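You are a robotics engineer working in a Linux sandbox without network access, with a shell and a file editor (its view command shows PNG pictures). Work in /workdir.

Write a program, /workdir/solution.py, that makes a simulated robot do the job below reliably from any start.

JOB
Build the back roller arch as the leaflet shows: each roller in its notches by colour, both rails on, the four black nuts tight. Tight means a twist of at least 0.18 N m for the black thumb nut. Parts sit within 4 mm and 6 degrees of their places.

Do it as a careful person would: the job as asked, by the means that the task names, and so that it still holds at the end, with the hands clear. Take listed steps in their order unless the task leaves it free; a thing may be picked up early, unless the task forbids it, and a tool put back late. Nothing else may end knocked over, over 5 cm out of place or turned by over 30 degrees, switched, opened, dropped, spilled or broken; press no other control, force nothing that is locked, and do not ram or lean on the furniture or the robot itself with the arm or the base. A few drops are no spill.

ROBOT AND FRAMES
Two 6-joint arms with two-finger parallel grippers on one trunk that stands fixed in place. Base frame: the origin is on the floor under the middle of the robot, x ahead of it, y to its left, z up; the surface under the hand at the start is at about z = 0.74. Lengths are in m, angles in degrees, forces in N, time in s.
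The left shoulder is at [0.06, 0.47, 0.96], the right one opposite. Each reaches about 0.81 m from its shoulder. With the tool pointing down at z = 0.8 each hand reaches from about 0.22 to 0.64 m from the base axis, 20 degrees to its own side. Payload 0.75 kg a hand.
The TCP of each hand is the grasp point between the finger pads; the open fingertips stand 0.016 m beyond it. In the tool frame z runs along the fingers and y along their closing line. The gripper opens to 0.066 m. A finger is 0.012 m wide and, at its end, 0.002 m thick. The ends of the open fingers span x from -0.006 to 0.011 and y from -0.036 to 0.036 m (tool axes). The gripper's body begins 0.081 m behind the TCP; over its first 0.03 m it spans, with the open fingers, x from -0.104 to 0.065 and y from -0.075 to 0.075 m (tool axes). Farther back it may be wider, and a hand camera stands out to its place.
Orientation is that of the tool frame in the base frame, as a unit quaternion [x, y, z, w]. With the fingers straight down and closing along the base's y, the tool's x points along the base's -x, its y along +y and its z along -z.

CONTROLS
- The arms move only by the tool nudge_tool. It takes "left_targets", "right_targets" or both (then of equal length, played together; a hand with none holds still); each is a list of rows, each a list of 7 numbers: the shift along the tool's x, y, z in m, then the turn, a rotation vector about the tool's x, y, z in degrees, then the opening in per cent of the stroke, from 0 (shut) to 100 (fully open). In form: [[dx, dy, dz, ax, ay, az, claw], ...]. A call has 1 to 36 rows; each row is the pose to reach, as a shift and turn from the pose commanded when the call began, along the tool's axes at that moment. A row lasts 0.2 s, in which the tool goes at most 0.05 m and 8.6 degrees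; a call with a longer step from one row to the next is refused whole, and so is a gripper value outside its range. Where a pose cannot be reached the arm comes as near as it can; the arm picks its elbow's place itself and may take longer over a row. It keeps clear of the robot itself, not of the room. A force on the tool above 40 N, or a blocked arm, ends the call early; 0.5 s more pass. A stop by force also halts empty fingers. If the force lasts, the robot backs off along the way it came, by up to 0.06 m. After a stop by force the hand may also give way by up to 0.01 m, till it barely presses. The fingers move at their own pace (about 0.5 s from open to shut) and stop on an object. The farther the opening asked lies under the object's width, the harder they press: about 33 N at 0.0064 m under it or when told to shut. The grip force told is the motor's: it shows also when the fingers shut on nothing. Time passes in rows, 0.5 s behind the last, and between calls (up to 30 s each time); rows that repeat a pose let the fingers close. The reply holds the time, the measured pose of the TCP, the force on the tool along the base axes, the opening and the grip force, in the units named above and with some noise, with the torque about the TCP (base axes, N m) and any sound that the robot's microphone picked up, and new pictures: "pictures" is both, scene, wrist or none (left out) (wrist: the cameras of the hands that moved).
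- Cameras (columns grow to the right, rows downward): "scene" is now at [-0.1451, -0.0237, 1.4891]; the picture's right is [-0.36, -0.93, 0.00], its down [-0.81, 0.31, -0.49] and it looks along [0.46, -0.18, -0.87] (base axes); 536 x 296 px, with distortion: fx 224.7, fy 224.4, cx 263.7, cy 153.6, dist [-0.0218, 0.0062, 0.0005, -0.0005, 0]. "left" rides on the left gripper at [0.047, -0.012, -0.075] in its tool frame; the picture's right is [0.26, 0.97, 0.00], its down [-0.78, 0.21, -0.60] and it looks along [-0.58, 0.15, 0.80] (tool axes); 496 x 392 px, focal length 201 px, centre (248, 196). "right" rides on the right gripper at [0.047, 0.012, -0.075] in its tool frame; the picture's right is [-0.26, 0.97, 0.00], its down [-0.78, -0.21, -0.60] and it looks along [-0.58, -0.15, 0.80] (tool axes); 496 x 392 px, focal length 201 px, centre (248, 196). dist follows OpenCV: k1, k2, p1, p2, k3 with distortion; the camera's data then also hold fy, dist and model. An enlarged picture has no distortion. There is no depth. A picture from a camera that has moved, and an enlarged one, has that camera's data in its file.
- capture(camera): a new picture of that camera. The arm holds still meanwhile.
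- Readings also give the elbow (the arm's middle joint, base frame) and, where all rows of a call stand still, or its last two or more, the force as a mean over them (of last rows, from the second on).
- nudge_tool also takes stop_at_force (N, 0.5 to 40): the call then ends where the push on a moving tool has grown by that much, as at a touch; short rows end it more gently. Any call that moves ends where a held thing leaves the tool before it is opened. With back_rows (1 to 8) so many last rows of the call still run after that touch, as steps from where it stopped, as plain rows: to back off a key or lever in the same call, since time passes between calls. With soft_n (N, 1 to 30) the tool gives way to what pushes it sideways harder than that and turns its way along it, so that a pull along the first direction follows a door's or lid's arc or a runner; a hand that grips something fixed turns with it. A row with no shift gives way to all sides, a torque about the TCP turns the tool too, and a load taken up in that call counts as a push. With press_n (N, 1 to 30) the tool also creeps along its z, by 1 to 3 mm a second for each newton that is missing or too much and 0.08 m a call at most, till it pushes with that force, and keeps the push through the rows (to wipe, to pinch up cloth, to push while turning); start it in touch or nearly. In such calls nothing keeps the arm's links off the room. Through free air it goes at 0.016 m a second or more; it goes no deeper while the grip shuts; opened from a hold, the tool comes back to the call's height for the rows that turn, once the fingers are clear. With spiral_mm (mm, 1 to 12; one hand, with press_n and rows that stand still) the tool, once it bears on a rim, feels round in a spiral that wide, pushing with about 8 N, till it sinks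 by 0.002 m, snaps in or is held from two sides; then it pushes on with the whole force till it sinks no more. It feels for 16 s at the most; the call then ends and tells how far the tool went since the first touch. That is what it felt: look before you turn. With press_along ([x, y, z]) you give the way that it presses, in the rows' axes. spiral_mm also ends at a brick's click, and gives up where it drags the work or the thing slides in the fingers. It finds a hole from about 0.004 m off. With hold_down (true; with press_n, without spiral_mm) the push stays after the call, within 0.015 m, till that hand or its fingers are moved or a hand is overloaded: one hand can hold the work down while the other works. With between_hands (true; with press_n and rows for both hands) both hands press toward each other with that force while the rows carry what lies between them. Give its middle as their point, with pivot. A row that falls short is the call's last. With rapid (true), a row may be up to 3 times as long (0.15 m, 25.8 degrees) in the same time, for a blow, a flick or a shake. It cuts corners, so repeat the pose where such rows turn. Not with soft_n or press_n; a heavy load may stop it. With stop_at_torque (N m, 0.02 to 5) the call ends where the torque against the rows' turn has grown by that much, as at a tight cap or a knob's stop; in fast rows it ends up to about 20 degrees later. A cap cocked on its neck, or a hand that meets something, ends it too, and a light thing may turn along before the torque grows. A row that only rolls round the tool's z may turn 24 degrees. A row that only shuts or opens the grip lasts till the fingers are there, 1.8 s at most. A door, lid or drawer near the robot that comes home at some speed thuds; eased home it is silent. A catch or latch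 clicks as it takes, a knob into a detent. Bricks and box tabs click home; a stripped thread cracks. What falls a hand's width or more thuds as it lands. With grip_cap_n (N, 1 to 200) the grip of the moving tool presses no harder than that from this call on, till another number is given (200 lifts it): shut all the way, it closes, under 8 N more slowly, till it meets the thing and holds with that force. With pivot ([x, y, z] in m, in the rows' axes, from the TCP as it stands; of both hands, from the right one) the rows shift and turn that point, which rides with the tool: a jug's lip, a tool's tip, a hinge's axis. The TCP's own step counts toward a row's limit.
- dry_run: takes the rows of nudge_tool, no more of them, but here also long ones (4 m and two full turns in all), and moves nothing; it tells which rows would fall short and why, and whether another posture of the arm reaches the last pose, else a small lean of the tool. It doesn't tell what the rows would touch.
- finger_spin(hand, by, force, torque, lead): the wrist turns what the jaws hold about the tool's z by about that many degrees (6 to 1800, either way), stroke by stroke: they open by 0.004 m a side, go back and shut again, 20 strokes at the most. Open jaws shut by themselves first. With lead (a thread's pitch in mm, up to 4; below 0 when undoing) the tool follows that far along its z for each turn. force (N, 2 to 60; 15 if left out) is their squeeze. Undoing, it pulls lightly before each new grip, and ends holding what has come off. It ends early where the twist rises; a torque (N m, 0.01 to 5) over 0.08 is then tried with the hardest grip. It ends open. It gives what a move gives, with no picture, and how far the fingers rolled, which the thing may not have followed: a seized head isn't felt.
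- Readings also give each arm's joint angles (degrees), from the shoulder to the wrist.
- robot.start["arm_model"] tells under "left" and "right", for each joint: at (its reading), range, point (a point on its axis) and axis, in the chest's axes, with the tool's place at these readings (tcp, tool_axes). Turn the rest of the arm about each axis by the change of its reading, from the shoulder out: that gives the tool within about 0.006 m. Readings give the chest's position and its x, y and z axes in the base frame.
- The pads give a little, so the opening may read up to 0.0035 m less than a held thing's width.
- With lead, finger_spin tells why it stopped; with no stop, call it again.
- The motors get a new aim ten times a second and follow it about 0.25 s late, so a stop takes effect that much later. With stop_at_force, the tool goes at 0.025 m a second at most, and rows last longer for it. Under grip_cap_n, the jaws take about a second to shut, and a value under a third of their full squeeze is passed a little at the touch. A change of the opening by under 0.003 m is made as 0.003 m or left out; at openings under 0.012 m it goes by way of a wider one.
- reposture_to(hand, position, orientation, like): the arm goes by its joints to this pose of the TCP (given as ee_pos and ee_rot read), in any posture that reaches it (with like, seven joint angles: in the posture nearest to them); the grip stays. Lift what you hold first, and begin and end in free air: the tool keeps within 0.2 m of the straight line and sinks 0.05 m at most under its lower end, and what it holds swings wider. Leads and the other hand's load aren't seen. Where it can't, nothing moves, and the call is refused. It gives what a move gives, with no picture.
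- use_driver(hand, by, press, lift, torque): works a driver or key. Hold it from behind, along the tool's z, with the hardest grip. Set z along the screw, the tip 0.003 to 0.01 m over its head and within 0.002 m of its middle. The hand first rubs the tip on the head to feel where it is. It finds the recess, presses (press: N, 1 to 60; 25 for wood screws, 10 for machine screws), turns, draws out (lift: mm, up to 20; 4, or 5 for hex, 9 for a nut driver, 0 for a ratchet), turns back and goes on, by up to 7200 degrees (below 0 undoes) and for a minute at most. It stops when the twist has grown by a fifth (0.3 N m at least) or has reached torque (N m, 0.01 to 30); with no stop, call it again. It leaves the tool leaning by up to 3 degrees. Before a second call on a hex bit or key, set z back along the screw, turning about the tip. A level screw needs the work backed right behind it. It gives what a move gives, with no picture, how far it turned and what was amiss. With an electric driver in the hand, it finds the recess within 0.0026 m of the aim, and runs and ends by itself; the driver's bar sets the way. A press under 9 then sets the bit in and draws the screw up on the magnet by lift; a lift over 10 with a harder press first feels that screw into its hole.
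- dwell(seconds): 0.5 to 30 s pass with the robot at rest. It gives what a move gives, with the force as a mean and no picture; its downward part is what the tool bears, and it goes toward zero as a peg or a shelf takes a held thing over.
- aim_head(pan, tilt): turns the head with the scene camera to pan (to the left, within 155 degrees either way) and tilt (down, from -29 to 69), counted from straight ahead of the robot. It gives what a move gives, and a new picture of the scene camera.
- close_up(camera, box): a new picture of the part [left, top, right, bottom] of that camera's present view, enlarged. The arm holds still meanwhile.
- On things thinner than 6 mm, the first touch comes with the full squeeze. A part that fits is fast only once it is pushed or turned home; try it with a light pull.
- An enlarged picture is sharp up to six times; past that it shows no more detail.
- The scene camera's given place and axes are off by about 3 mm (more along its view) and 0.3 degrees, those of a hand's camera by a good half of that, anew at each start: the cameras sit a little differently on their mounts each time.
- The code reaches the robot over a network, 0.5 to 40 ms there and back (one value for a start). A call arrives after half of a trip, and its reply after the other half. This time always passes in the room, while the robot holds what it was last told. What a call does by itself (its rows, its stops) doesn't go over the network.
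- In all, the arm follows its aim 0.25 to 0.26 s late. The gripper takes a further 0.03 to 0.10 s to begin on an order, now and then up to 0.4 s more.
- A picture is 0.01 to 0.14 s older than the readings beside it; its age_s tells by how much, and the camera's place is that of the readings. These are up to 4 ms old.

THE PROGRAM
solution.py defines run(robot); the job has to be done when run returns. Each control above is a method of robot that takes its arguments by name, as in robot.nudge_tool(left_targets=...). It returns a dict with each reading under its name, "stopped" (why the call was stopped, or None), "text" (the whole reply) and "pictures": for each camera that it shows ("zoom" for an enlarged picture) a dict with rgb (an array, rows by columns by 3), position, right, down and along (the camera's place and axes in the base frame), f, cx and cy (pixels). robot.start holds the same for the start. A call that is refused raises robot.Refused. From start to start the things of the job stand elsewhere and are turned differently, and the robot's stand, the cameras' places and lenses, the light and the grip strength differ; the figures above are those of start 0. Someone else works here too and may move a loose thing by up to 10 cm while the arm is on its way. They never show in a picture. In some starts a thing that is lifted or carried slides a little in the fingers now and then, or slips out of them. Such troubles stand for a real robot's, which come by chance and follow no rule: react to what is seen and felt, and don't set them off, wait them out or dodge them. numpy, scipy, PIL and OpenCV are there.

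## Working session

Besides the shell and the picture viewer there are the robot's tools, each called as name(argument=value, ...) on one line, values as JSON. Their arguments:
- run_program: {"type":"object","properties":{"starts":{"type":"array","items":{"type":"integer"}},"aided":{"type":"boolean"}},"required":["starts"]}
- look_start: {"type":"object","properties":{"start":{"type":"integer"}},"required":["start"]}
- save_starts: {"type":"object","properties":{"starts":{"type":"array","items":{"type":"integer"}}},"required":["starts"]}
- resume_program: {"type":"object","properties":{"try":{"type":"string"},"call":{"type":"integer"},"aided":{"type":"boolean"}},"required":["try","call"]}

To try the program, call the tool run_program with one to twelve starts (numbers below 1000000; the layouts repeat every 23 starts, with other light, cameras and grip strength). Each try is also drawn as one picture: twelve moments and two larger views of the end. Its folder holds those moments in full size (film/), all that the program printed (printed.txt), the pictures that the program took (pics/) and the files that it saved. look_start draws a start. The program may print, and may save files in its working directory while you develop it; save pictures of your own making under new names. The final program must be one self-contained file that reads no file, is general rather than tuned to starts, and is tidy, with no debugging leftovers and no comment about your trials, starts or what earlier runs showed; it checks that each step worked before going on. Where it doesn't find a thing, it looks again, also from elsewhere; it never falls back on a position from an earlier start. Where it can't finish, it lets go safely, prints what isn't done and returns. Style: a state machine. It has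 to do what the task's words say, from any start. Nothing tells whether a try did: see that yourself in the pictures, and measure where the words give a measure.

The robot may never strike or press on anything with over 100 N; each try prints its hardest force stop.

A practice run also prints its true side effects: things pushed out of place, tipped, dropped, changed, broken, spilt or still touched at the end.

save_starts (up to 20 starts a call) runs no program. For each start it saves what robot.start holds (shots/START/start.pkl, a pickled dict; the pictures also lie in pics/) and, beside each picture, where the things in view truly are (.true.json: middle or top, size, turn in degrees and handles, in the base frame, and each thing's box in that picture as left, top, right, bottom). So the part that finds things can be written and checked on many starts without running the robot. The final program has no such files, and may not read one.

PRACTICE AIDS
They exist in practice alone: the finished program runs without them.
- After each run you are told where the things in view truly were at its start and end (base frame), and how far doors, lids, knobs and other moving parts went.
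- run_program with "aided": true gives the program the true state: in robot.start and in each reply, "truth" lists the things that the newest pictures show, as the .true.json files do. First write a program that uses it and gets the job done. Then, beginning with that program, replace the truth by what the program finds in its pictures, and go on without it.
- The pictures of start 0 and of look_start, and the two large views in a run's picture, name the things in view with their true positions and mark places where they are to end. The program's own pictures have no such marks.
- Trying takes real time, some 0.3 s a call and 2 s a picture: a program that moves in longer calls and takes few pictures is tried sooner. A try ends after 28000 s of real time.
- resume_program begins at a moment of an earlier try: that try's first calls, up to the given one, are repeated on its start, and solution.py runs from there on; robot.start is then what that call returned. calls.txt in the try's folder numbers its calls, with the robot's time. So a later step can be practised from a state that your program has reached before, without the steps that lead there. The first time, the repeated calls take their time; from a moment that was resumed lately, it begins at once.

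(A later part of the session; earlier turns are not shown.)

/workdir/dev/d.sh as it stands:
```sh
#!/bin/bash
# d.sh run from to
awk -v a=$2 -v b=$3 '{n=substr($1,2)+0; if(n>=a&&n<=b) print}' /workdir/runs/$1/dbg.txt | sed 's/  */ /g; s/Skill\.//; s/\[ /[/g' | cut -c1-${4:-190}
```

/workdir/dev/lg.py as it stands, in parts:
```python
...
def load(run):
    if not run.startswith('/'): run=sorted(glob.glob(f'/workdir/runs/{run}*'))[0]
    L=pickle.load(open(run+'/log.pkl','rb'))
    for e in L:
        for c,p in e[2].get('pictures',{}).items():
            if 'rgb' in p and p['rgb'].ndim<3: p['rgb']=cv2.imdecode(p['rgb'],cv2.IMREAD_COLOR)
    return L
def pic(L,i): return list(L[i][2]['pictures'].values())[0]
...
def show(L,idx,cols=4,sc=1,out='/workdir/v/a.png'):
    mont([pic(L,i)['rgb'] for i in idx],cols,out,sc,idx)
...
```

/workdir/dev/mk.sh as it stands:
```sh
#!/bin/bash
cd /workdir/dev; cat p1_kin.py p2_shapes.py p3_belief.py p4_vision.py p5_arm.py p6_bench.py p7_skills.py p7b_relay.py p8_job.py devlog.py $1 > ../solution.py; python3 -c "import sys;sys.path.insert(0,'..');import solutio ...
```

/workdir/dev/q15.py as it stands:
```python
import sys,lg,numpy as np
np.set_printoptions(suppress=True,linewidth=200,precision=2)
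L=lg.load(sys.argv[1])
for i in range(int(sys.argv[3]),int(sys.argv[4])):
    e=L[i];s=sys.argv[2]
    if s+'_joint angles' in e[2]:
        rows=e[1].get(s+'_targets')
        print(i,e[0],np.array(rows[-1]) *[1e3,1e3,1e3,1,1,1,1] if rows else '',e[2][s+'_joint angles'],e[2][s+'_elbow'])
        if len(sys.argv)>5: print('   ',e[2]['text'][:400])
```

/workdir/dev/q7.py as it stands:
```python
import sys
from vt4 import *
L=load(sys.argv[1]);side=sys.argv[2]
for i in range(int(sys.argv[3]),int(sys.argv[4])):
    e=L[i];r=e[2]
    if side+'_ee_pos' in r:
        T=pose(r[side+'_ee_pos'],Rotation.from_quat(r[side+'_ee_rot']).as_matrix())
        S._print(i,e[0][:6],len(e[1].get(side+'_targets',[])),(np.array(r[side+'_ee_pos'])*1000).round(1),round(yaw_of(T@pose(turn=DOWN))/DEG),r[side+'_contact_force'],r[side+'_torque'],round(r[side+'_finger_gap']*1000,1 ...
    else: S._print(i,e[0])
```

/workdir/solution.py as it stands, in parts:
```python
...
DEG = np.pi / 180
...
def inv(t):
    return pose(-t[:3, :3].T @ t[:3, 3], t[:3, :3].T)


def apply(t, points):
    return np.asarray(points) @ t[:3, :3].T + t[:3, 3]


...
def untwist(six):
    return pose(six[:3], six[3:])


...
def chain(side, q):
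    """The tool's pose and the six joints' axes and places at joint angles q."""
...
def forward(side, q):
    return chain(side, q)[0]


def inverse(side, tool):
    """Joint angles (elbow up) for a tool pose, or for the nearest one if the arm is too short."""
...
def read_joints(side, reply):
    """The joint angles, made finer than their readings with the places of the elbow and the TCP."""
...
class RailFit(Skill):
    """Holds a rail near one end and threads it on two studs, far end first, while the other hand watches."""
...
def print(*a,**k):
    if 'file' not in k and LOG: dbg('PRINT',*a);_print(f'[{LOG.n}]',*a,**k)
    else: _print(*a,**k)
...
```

```bash
cd /workdir/dev; cat > q16.py <<'E'
import sys,lg,numpy as np
sys.path.insert(0,'/workdir')
from solution import *
np.set_printoptions(suppress=True,linewidth=200,precision=2)
L=lg.load('031_start73')
s='left'
q=read_joints(s,L[269][2]);T=forward(s,q)
for i in (270,272):
    r=np.array(L[i][1]['left_targets'])
    for row in r[:10]:
        print(i,inverse(s,T@untwist(row[:6]*[1,1,1,DEG,DEG,DEG]))/DEG)
    T=T@untwist(r[-1][:6]*[1,1,1,DEG,DEG,DEG])
    print('got',read_joints(s,L[i][2])/DEG, chain(s,read_joints(s,L[i][2]))[2][3])
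    print(L[i][2]['text'][-600:])
E
python3 q16.py; ls /workdir/runs/031_start73 /workdir/runs/031_start73/film
```

```text
270 [38.06 58.08 50.92 28.43 52.78 22.9 ]
270 [38.04 57.5  50.15 28.22 53.32 23.22]
270 [38.03 56.66 50.07 27.92 54.17 23.7 ]
270 [38.02 55.85 49.91 27.61 55.04 24.19]
270 [38.04 55.34 49.77 27.41 55.65 24.52]
270 [38.05 55.09 49.68 27.31 55.95 24.69]
270 [38.05 55.09 49.68 27.31 55.95 24.69]
270 [38.05 55.09 49.68 27.31 55.95 24.69]
270 [38.06 56.03 50.07 27.43 55.8  24.57]
got [38.34 58.84 50.67 27.49 55.66 24.82] [0.51 0.12 0.96]
int angles: [38.4, 58.8, 0.0, 50.7, 27.5, 55.7, 24.8]
left_elbow: [0.2851, 0.2921, 1.0639]
right_ee_pos: [0.244, -0.4462, 1.062]
right_ee_rot: [-0.066, 0.997, -0.028, -0.01]
right_contact_force: [-0.6, -0.5, 0.4]
right_torque: [0.03, 0.0, 0.03]
right_finger_gap: 0.037
right_finger_force: 0.1
right_joint angles: [10.6, -32.2, 0.0, 119.2, -3.0, 94.5, 2.8]
right_elbow: [-0.047, -0.49, 1.246]
left joints allow a turn about the tool's z of: [200.0, -150.0]
chest position: [0.0, -0.0001, 0.9601]
chest axes: [[1.0, 0.0, -0.0001], [0.0, 1.0, 0.0001], [0.0001, -0.0001, 1.0]]
head pan, tilt: [0.0, 47.0]
272 [38.19 57.46 49.81 27.51 56.24 25.11]
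272 [38.12 56.5  49.69 27.2  57.24 25.64]
272 [38.1  55.15 49.32 26.73 58.82 26.45]
272 [38.11 54.31 48.95 26.42 59.93 27.01]
272 [38.18 53.92 48.72 26.27 60.51 27.28]
272 [39.08 52.89 51.2  24.96 59.69 28.43]
272 [40.51 51.03 54.27 22.25 58.9  30.92]
272 [42.73 48.65 58.13 18.09 58.28 35.01]
272 [45.03 46.68 61.27 13.95 58.6  39.37]
272 [47.39 45.09 63.8   9.92 59.21 43.83]
got [38.94 57.68 51.52 25.12 59.23 28.91] [0.5  0.11 0.97]
act_force: [0.0, -0.7, 0.3]
right_torque: [-0.01, 0.0, 0.04]
right_finger_gap: 0.037
right_finger_force: 0.1
right_joint angles: [10.6, -32.2, 0.0, 119.2, -3.0, 94.5, 2.8]
right_elbow: [-0.047, -0.49, 1.246]
left joints allow a turn about the tool's z of: [200.0, -140.0]
chest position: [-0.0001, -0.0, 0.9601]
chest axes: [[1.0, 0.0, 0.0], [0.0, 1.0, 0.0], [0.0, 0.0, 1.0]]
head pan, tilt: [0.0, 47.0]
stops so far: 1, the hardest at 40 N
stopped in row 8 (left hand): the force on the tool passed its limit at 40 N (the readings are from after the stop); the commanded pose is now the measured one
/workdir/runs/031_start73:
calls.txt
dbg.txt
film
film.png
log.pkl
notes.pkl
pics
printed.txt
solution.py

/workdir/runs/031_start73/film:
00_0s.png
01_37s.png
02_89s.png
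03_135s.png
04_188s.png
05_307s.png
06_436s.png
07_659s.png
08_761s.png
09_859s.png
10_873s.png
11_882s.png
```

```bash
cd /workdir/runs/031_start73/film; python3 -c "
import cv2,numpy as np
a=[cv2.imread(f) for f in ('05_307s.png','06_436s.png','07_659s.png')]
print(a[0].shape)
cv2.imwrite('/workdir/v/a.png',np.hstack(a))"; ls /workdir/runs | grep -E "start(4|27|50|73|96)$"
```

```text
(400, 640, 3)
024_start50
031_start73
```

View /workdir/v/a.png

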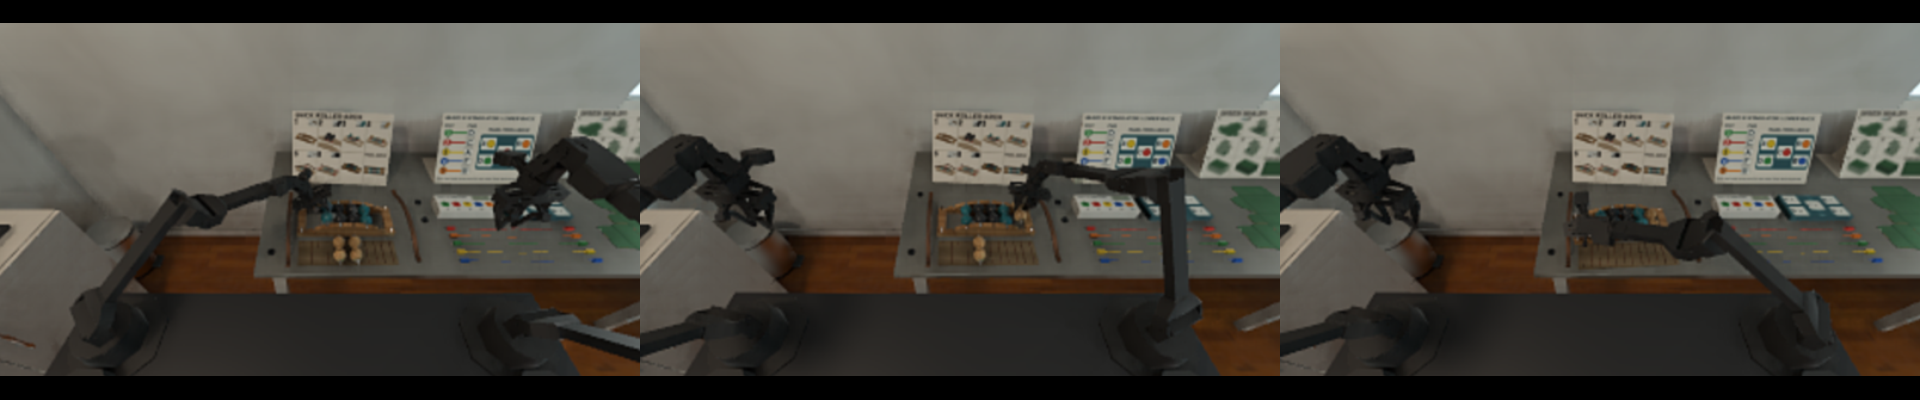

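```bash
cd /workdir/dev; ./d.sh 031_start79 270 420 180 | grep -v " finds " | head -60; cat res.py; cat x_drop.py
```

```text
[270 t546] sight beige roller [0.79 0.89]
[272 t549] sight beige roller [0.81 0.82]
[280 t562] pick beige roller left 22.10 [516.02 129.35 777.12]
[282 t564] follow_held [0.82 0.87] in hand [1.21 -0.05 -4.48] d [-0.4 0.9 -1. -3.4 -0.1 1.2] miss [0.]
[283 t567] !! stopped 283 stopped in row 5 (left hand): the held thing left the tool; the commanded pose is now the measured one
[283 t567] PRINT Trouble: stopped in row 5 (left hand): the held thing left the tool; the commanded pose is now the measured one
[291 t578] Bench.look_from_head missing ['beige roller']
[297 t595] Bench.inspect beige roller [496.42 143.52 789.93] True [514. 132. 778. 23. 17. 49.] tilt 28
[297 t595] plan beige roller left cost 6.22 grip 18 lean 7 21 
[299 t607] sight beige roller [0.82 0.91]
[301 t610] sight beige roller [0.85 0.9 ]
[304 t615] pick beige roller left 42.80 [516.14 129.91 777.21]
[306 t617] follow_held [0.82 0.85] in hand [-25.95 -0.03 9.82] d [-0. -0.5 -0.4 -0.3 -0. -0.2] miss [0.]
[308 t623] follow_held [0.82 0.82] in hand [-26.05 -0.02 10.01] d [0. -0.1 -0.2 0.1 -0. -0. ] miss [0.]
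[310 t625] follow_held [0.8 0.88] in hand [-25.99 -0.01 10.05] d [0. 0. -0. 0. -0. 0.] miss [0.]
[314 t634] plan left beige roller left cost 1.36 grip 1 lean 4 15 
[316 t639] sight beige roller [0.82 0.77]
[318 t642] sight beige roller [0.85 0.76]
[322 t648] pick beige roller left 21.10 [395.86 125.73 769.78]
[324 t651] follow_held [0.83 0.79] in hand [0.13 -0.02 -2.73] d [0. -0.3 -0.2 -0.1 0. 0.1] miss [6.9 142.2 51.7 5.5 142.2 51. ]
[326 t655] follow_held [0.84 0.86] in hand [0.23 -0.05 -2.83] d [0. -0.1 0.1 -0.1 0.1 -0.1] miss [0.4 0.3 46.2 0.5 0.3 46.4]
[332 t664] follow_held [0.86 0.87] in hand [0.26 -0.06 -2.87] d [0. -0. 0. -0.2 0. -0. ] miss [-1.9 1.1 20.1 -2.1 1.1 19.8]
[334 t666] follow_held [0.87 0.87] in hand [0.28 -0.06 -2.88] d [0. -0. 0. -0.1 0. -0. ] miss [-0.3 0.4 18.1 -0.6 0.4 18.1]
[336 t669] follow_held [0.85 0.91] in hand [0.25 -0.05 -3.02] d [-0. 0. 0.1 0.2 -0. 0.1] miss [0.3 1.4 1.1 -0. 1.4 1.2]
[340 t676] SEATED left beige roller [0.83 0.83] [0.1 0.9 0.9 0.2 -0. 0.2]
[345 t685] Bench.look_from_head missing []
[347 t694] sight frame [0.85 0.85]
[349 t697] sight frame [0.86 0.86]
[357 t712] sight frame [0.89 0.88]
[357 t712] EndDraw.work left [513.44 0.43 740.92 0.05 -0.07 94.33] [-12, 22]
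[360 t724] sight frame [0.86 0.87]
[362 t727] sight frame [0.9 0.9]
[371 t743] sight frame [0.9 0.91]
[371 t743] EndDraw.work right [503.34 -3.48 740.9 0.05 -0.07 91.04] [-8, -5]
[371 t743] plan far rail right cost 2.64 grip 1 lean 11 11 
[373 t749] sight rail [0.81 0.83]
[375 t752] sight rail [nan 0.9]
[381 t762] pick rail right 15.00 [562.58 -214.01 740.7 ]
[383 t764] follow_held [nan 0.92] in hand [1.94 0.08 0.66] d [0.2 1. 4.2 1.2 1.3 -0.4] miss [382.7 163.9 14.6 42.5 -166.1 8.4]
[386 t774] PRINT Trouble: the rail is not between the fingers
[393 t786] Bench.look_from_head missing ['rail']
[399 t805] Bench.inspect rail [624.11 -20.18 765.38] True [625. -25. 763. 92. 60. 41.] tilt 106
[399 t805] PRINT Trouble: no way to reach the next place
[404 t814] Bench.look_from_head missing []
[404 t814] PRINT Trouble: no way to reach the next place
[408 t817] Bench.look_from_head missing []
[408 t817] PRINT Trouble: no way to reach the next place
[412 t822] Bench.look_from_head missing []
[412 t822] PRINT Trouble: no way to reach the next place
[416 t826] Bench.look_from_head missing []
[416 t826] PRINT Trouble: no way to reach the next place
[420 t829] Bench.look_from_head missing []
[420 t829] PRINT Trouble: no way to reach the next place
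"""res.py RUN CALL [extra code file]: builds a solution that resumes from the frozen job at that call"""
import sys,base64,pickle,subprocess
from lg import *
run,call=sys.argv[1],int(sys.argv[2])
N=notes(run);js=[n for n in N if n[0]=='job'];j=[n for n in js if n[1]<=call][-1]
print('job states',[n[1] for n in js],'-> resume at call',j[1])
st=load(run)[0][2]
meta={c:{k:(np.asarray(v).tolist() if k!='rgb' else v.shape) for k,v in p.items() if k in('rgb','f','cx','cy')} for c,p in st['pictures'].items()}
open('x_res.py','w').write(f'''
BLOB={base64.b64encode(j[2])!r}
def main(robot):
    robot.n={j[1]}*0
    robot.start=dict(robot.start,pictures={{c:dict(p,rgb=np.zeros(p['rgb'],np.uint8)) for c,p in {meta!r}.items()}})
    robot.log[0]=('start',{{}},robot.strip(robot.start))
    job=thaw(robot,base64.b64decode(BLOB));job.setbacks=0
    for a in job.bench.arms.values(): a.aim_known=False;a.__dict__.setdefault("drag",np.zeros(6))
    tweak(job)
    job.survey0,job.survey=job.survey,lambda:(job.__dict__.pop('survey'),job.decide)[1]
    job.run();print('t',LOG.t,'cpu',round(time.process_time()))
def tweak(job): pass
'''+(open(sys.argv[3]).read() if len(sys.argv)>3 else ''))
subprocess.run(['./mk.sh','x_res.py'])
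DROPS={}
_carry=Skill.carry
def carry(s,*stops):
    if not DROPS:
        rng=np.random.default_rng(int(np.asarray(LOG.start['pictures']['scene']['rgb']).sum()))
        DROPS.update(rng=rng,RollerFit=list(rng.permutation([1,1,0,0,0,0,0])),RailFit=list(rng.permutation([1,0])),NutFit=list(rng.permutation([1,0,0,0])))
    todo=DROPS.get(type(s).__name__)
    if todo and todo.pop():
        arm=s.arm;share=DROPS['rng'].uniform(.1,.95)
        def follow(path,*a,**k):
            del arm.follow
            arm.follow(path[:max(1,int(share*len(path)))]);at=(s.part.pose[:3,3]*1000).round()
            arm.set_claw(arm.gap+.012,3);arm.set_claw(0,3)
            print('DROP',s.part.name,round(share,2),at,'in frame',(inv(s.frame.pose)@s.part.pose)[:3,3].round(3)*1000)
            raise Stopped('dropped')
        arm.follow=follow
    return _carry(s,*stops)
Skill.carry=carry
```

```bash
cd /workdir/dev; python3 q7.py 031_start79 right 379 390; cat /workdir/runs/031_start79/printed.txt | head -20;  python3 lg.py 031_start79 "[383,386,392,396,399]" 3 0.8 False; python3 q15.py 031_start79 right 384 386 t | grep -v "^left\|^chest\|^head" | cut -c1-200
```

```text
379 nudge_ 6 [ 415.8 -212.5  758.1] -1 [0.5, -0.8, 4.2] [0.19, -0.05, 0.04] 36.0 
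380 nudge_ 6 [ 415.7 -213.   758.1] -2 [1.1, 1.2, 2.6] [0.04, -0.06, -0.05] 36.0 
381 nudge_ 4 [ 415.5 -213.1  758.1] -2 [0.8, 0.0, 0.0] [0.06, -0.14, 0.06] 15.0 
382 nudge_ 9 [ 415.7 -213.8  786.6] -1 [-0.2, 0.6, -0.3] [-0.08, 0.16, -0.06] 15.0 
383 capture
384 nudge_ 36 [ 506.7 -171.1  840.4] 89 [-5.8, -3.7, 0.5] [0.03, -0.03, -0.03] 6.5 
385 nudge_ 8 [ 558.8 -148.8  826.7] 89 [-1.4, -1.7, -1.5] [-0.11, -0.04, -0.03] 6.5 
386 capture
387 nudge_ 2 [ 558.9 -148.5  827.2] 89 [-1.9, -1.1, -0.9] [-0.04, -0.08, 0.0] 18.7 
388 nudge_ 8 [ 560.  -152.8  845.2] 89 [2.8, 1.2, -0.3] [-0.02, 0.07, 0.0] 18.7 
389 nudge_ 34 [ 242.7 -444.5 1058.4] 9 [-0.9, -0.5, -1.3] [0.03, -0.08, -0.01] 18.7 
[59] Trouble: stopped in row 10 (right hand): the held thing left the tool; the commanded pose is now the measured one
[110] DROP black roller 0.54 [457.  75. 841.] in frame [ 77.  81. 101.]
[110] Trouble: dropped
[255] DROP beige roller 0.68 [493.  84. 851.] in frame [ 88.  45. 112.]
[255] Trouble: dropped
[283] Trouble: stopped in row 5 (left hand): the held thing left the tool; the commanded pose is now the measured one
[386] Trouble: the rail is not between the fingers
[399] Trouble: no way to reach the next place
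[404] Trouble: no way to reach the next place
[408] Trouble: no way to reach the next place
[412] Trouble: no way to reach the next place
[416] Trouble: no way to reach the next place
[420] Trouble: no way to reach the next place
[424] Trouble: no way to reach the next place
[428] Trouble: no way to reach the next place
[428] Not done: far rail, near rail, far left nut, far right nut, near left nut, near right nut
[428] t 836.9 cpu 156
384 nudge_tool [-99.93  44.59 -29.35 -15.75   4.16 -89.5    0.  ] [31.3, 41.7, 0.0, 69.0, 7.5, 66.0, -60.9] [0.2689, -0.343, 1.1441]
    t: 772.2
right_ee_pos: [0.5067, -0.1711, 0.8404]
right_ee_rot: [-0.701, 0.71, 0.052, 0.044]
right_contact_
385 nudge_tool [-24.86 -52.15   4.45   0.7   -0.48  -0.02   0.  ] [30.5, 58.0, 0.0, 40.4, 6.9, 78.8, -59.7] [0.306, -0.325, 1.069]
    t: 774.4
right_ee_pos: [0.5588, -0.1488, 0.8267]
right_ee_rot: [-0.699, 0.712, 0.051, 0.039]
right_contact_fo
```

View /workdir/v/a.png

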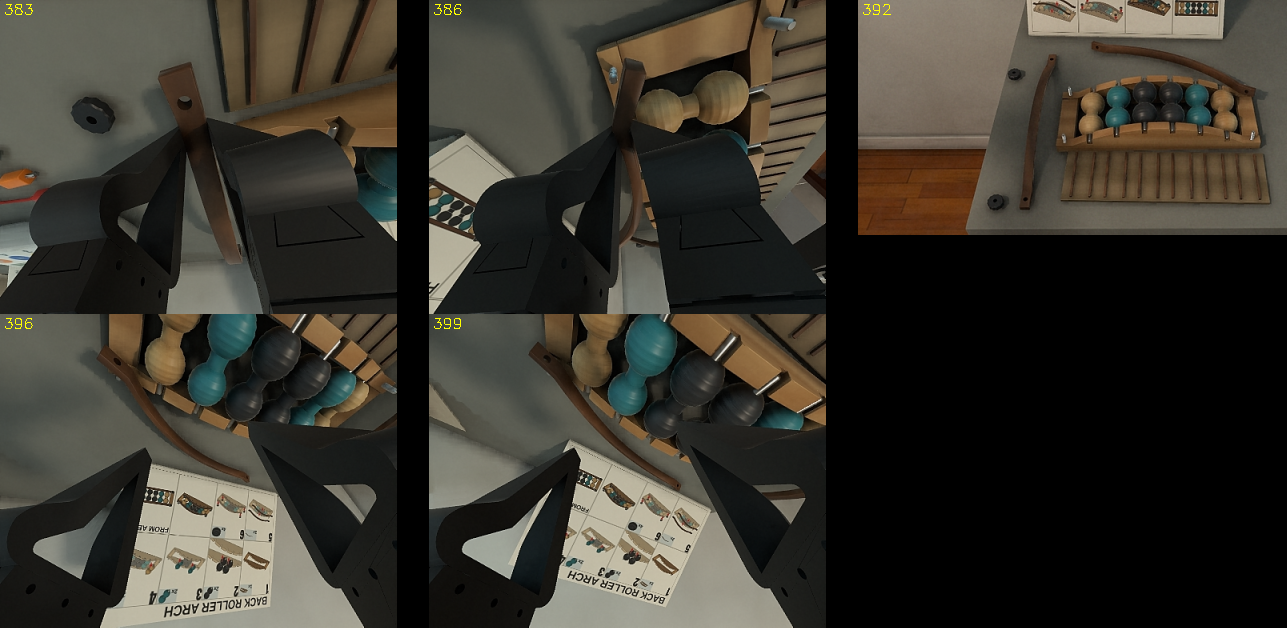

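```bash
cd /workdir/dev; python3 - <<'E'
import json,glob,numpy as np
for s in range(23):
    f=glob.glob(f'/workdir/shots/{s}/pics/*scene*.true.json')+glob.glob(f'/workdir/shots/{s}/*scene*.true.json')
    d=json.load(open(f[0]))
    if s==10:
        for t in (d if isinstance(d,list) else d.get('things',d)):
            print(str(t)[:260])
E
```

```text
{'name': 'roller frame', 'centre': [0.543, -0.01, 0.771], 'size': [0.36, 0.128, 0.062], 'yaw': -91.0, 'tilt': 0, 'foot_top_z': [0.74, 0.802], 'box': [257, 100, 333, 135]}
{'name': 'beige roller', 'centre': [0.385, 0.009, 0.768], 'size': [0.044, 0.124, 0.043], 'yaw': -92.0, 'tilt': 0, 'foot_top_z': [0.746, 0.789], 'box': [282, 130, 294, 153]}
{'name': 'teal roller', 'centre': [0.378, -0.158, 0.768], 'size': [0.044, 0.124, 0.043], 'yaw': -92.0, 'tilt': 0, 'foot_top_z': [0.746, 0.789], 'box': [320, 137, 331, 160]}
{'name': 'black roller', 'centre': [0.39, 0.121, 0.768], 'size': [0.044, 0.124, 0.043], 'yaw': -92.0, 'tilt': 0, 'foot_top_z': [0.746, 0.789], 'box': [257, 125, 270, 148]}
{'name': 'black roller', 'centre': [0.38, -0.102, 0.768], 'size': [0.044, 0.124, 0.043], 'yaw': -92.0, 'tilt': 0, 'foot_top_z': [0.746, 0.789], 'box': [307, 134, 318, 157]}
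{'name': 'teal roller', 'centre': [0.387, 0.065, 0.768], 'size': [0.044, 0.124, 0.043], 'yaw': -92.0, 'tilt': 0, 'foot_top_z': [0.746, 0.789], 'box': [269, 127, 282, 150]}
{'name': 'beige roller', 'centre': [0.383, -0.046, 0.768], 'size': [0.044, 0.124, 0.043], 'yaw': -92.0, 'tilt': 0, 'foot_top_z': [0.746, 0.789], 'box': [294, 131, 306, 155]}
{'name': 'curved keeper rail', 'centre': [0.498, 0.21, 0.765], 'size': [0.36, 0.016, 0.051], 'yaw': 0.0, 'tilt': 0, 'foot_top_z': [0.74, 0.791], 'box': [239, 94, 258, 149]}
{'name': 'curved keeper rail', 'centre': [0.559, -0.218, 0.765], 'size': [0.36, 0.016, 0.051], 'yaw': -1.0, 'tilt': 0, 'foot_top_z': [0.74, 0.791], 'box': [335, 97, 342, 154]}
{'name': 'black thumb nut', 'centre': [0.328, 0.257, 0.747], 'size': [0.026, 0.026, 0.014], 'yaw': -9.0, 'tilt': 0, 'foot_top_z': [0.74, 0.754], 'box': [228, 142, 234, 148]}
{'name': 'black thumb nut', 'centre': [0.62, 0.279, 0.747], 'size': [0.026, 0.026, 0.014], 'yaw': -81.0, 'tilt': 0, 'foot_top_z': [0.74, 0.754]}
{'name': 'black thumb nut', 'centre': [0.399, -0.287, 0.747], 'size': [0.026, 0.026, 0.014], 'yaw': -129.0, 'tilt': 0, 'foot_top_z': [0.74, 0.754], 'box': [351, 148, 357, 154]}
{'name': 'black thumb nut', 'centre': [0.521, -0.284, 0.747], 'size': [0.026, 0.026, 0.014], 'yaw': 157.0, 'tilt': 0, 'foot_top_z': [0.74, 0.754], 'box': [349, 127, 355, 132]}
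{'name': 'ribbed roller rest', 'centre': [0.384, -0.019, 0.745], 'size': [0.344, 0.1, 0.01], 'yaw': -92.0, 'tilt': 0, 'foot_top_z': [0.74, 0.75], 'box': [254, 130, 332, 162]}
{'name': 'yellow plug', 'centre': [0.37, -0.418, 0.747], 'size': [0.014, 0.014, 0.048], 'yaw': -90.0, 'tilt': 90, 'foot_top_z': [0.74, 0.754], 'box': [379, 159, 391, 164]}
{'name': 'green plug', 'centre': [0.405, -0.418, 0.747], 'size': [0.014, 0.014, 0.048], 'yaw': -90.0, 'tilt': 90, 'foot_top_z': [0.74, 0.754], 'box': [378, 152, 389, 157]}
```

```bash
cd /workdir/dev; cat > q17.py <<'E'
import sys,lg,numpy as np
sys.path.insert(0,'/workdir')
from solution import *
np.set_printoptions(suppress=True,linewidth=200,precision=1)
L=lg.load('031_start79')
def ray(p,u,v): return np.array(p['along'])+np.array(p['right'])*(u-p['cx'])/p['f']+np.array(p['down'])*(v-p['cy'])/p['f']
p=lg.pic(L,392)
for u,v in ((1030-858,35),(1223-858,38)):
    r=ray(p,u/.8,v/.8);o=np.array(p['position']);print((o+r*(0.745-o[2])/r[2])*1000)
s='right'
q=read_joints(s,L[382][2]);T=forward(s,q)
tool=RailFit.GRIPS[1].tool
for i in (384,385):
    r=np.array(L[i][1]['right_targets'])
    for k,row in enumerate(r):
        t=T@untwist(row[:6]*[1,1,1,DEG,DEG,DEG])
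        if k%2==0:print(i,k,t[:3,3]*1000,apply(t@inv(tool),(-.18,0,0))*1000,row[:6]*[1e3,1e3,1e3,1,1,1])
    T=t
E
python3 q17.py; python3 lg.py 031_start79 "[390,391]" 2 1 False; python3 -c "
import sys;sys.path.insert(0,'/workdir/dev')
import lg
L=lg.load('031_start79');lg.show(L,[390],1,1.6)"
```

```text
[750.1 277.5 745. ]
[ 740.5 -143.3  745. ]
384 0 [ 418.7 -210.8  798.2] [ 744.1 -218.3  786.2] [ -5.2   3.  -10.9  -0.3  -0.3  -0.2]
384 2 [ 418.9 -210.6  829.5] [ 744.2 -218.3  818. ] [-11.6   3.  -41.5  -0.2  -0.4  -0.2]
384 4 [ 419.3 -211.   848.3] [ 744.6 -219.3  837. ] [-15.8   2.6 -59.9  -0.2  -0.4  -0.1]
384 6 [ 402.  -214.9  844.5] [ 727.3 -215.9  830.3] [  1.8  -1.7 -59.5  -0.2   0.1  -1.4]
384 8 [ 401.9 -215.   844.4] [ 724.7 -175.   828.7] [  1.8  -1.8 -59.5  -1.4   0.3  -8.5]
384 10 [ 401.9 -215.1  844.3] [ 714.9 -126.9  826.6] [  1.9  -2.  -59.4  -3.    0.5 -17.1]
384 12 [ 401.9 -215.3  844.3] [697.8 -80.9 824.4] [  1.9  -2.2 -59.3  -4.5   0.8 -25.6]
384 14 [ 402.8 -214.9  837.2] [674.6 -37.7 809.8] [  2.4  -1.7 -52.2  -5.7   2.  -34.3]
384 16 [ 402.8 -215.1  837. ] [644.5   1.  807.4] [  2.4  -1.9 -52.1  -7.3   2.3 -42.8]
384 18 [ 402.8 -215.4  836.9] [608.8  34.8 805.1] [  2.5  -2.1 -52.   -8.9   2.7 -51.3]
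384 20 [ 402.8 -215.6  836.8] [568.4  62.8 803. ] [  2.5  -2.4 -51.8 -10.5   3.  -59.9]
384 22 [ 402.8 -215.8  836.6] [524.1  84.3 801.2] [  2.5  -2.6 -51.7 -12.1   3.4 -68.4]
384 24 [ 402.8 -216.   836.5] [477.   98.9 799.7] [  2.6  -2.8 -51.5 -13.8   3.7 -77. ]
384 26 [ 402.8 -216.2  836.4] [428.2 106.3 798.7] [  2.6  -2.9 -51.4 -15.4   4.1 -85.5]
384 28 [ 402.7 -216.2  836.3] [403.4 107.2 798.4] [  2.7  -3.  -51.4 -16.3   4.3 -89.8]
384 30 [ 420.7 -209.2  836. ] [422.1 114.1 797. ] [-14.7   4.5 -47.5 -16.    4.3 -89.8]
384 32 [ 456.  -194.1  835.6] [458.1 129.2 796.5] [-48.8  20.5 -40.2 -15.9   4.3 -89.7]
384 34 [ 491.3 -179.   835.3] [494.1 144.2 796.1] [-82.9  36.6 -32.9 -15.8   4.2 -89.6]
385 0 [ 526.5 -163.9  835.1] [530.2 159.3 795.9] [ -7.7 -17.5   0.7   0.1   0.    0.1]
385 2 [ 555.7 -151.4  835. ] [560.5 171.8 795.8] [-20.5 -46.5   1.9   0.2   0.    0.3]
385 4 [ 558.9 -149.3  821. ] [562.6 173.9 781.6] [-20.9 -50.   15.9  -0.3   0.    0.2]
385 6 [ 558.9 -149.3  821. ] [562.6 173.9 781.6] [-20.9 -50.   15.9  -0.3   0.    0.2]
```

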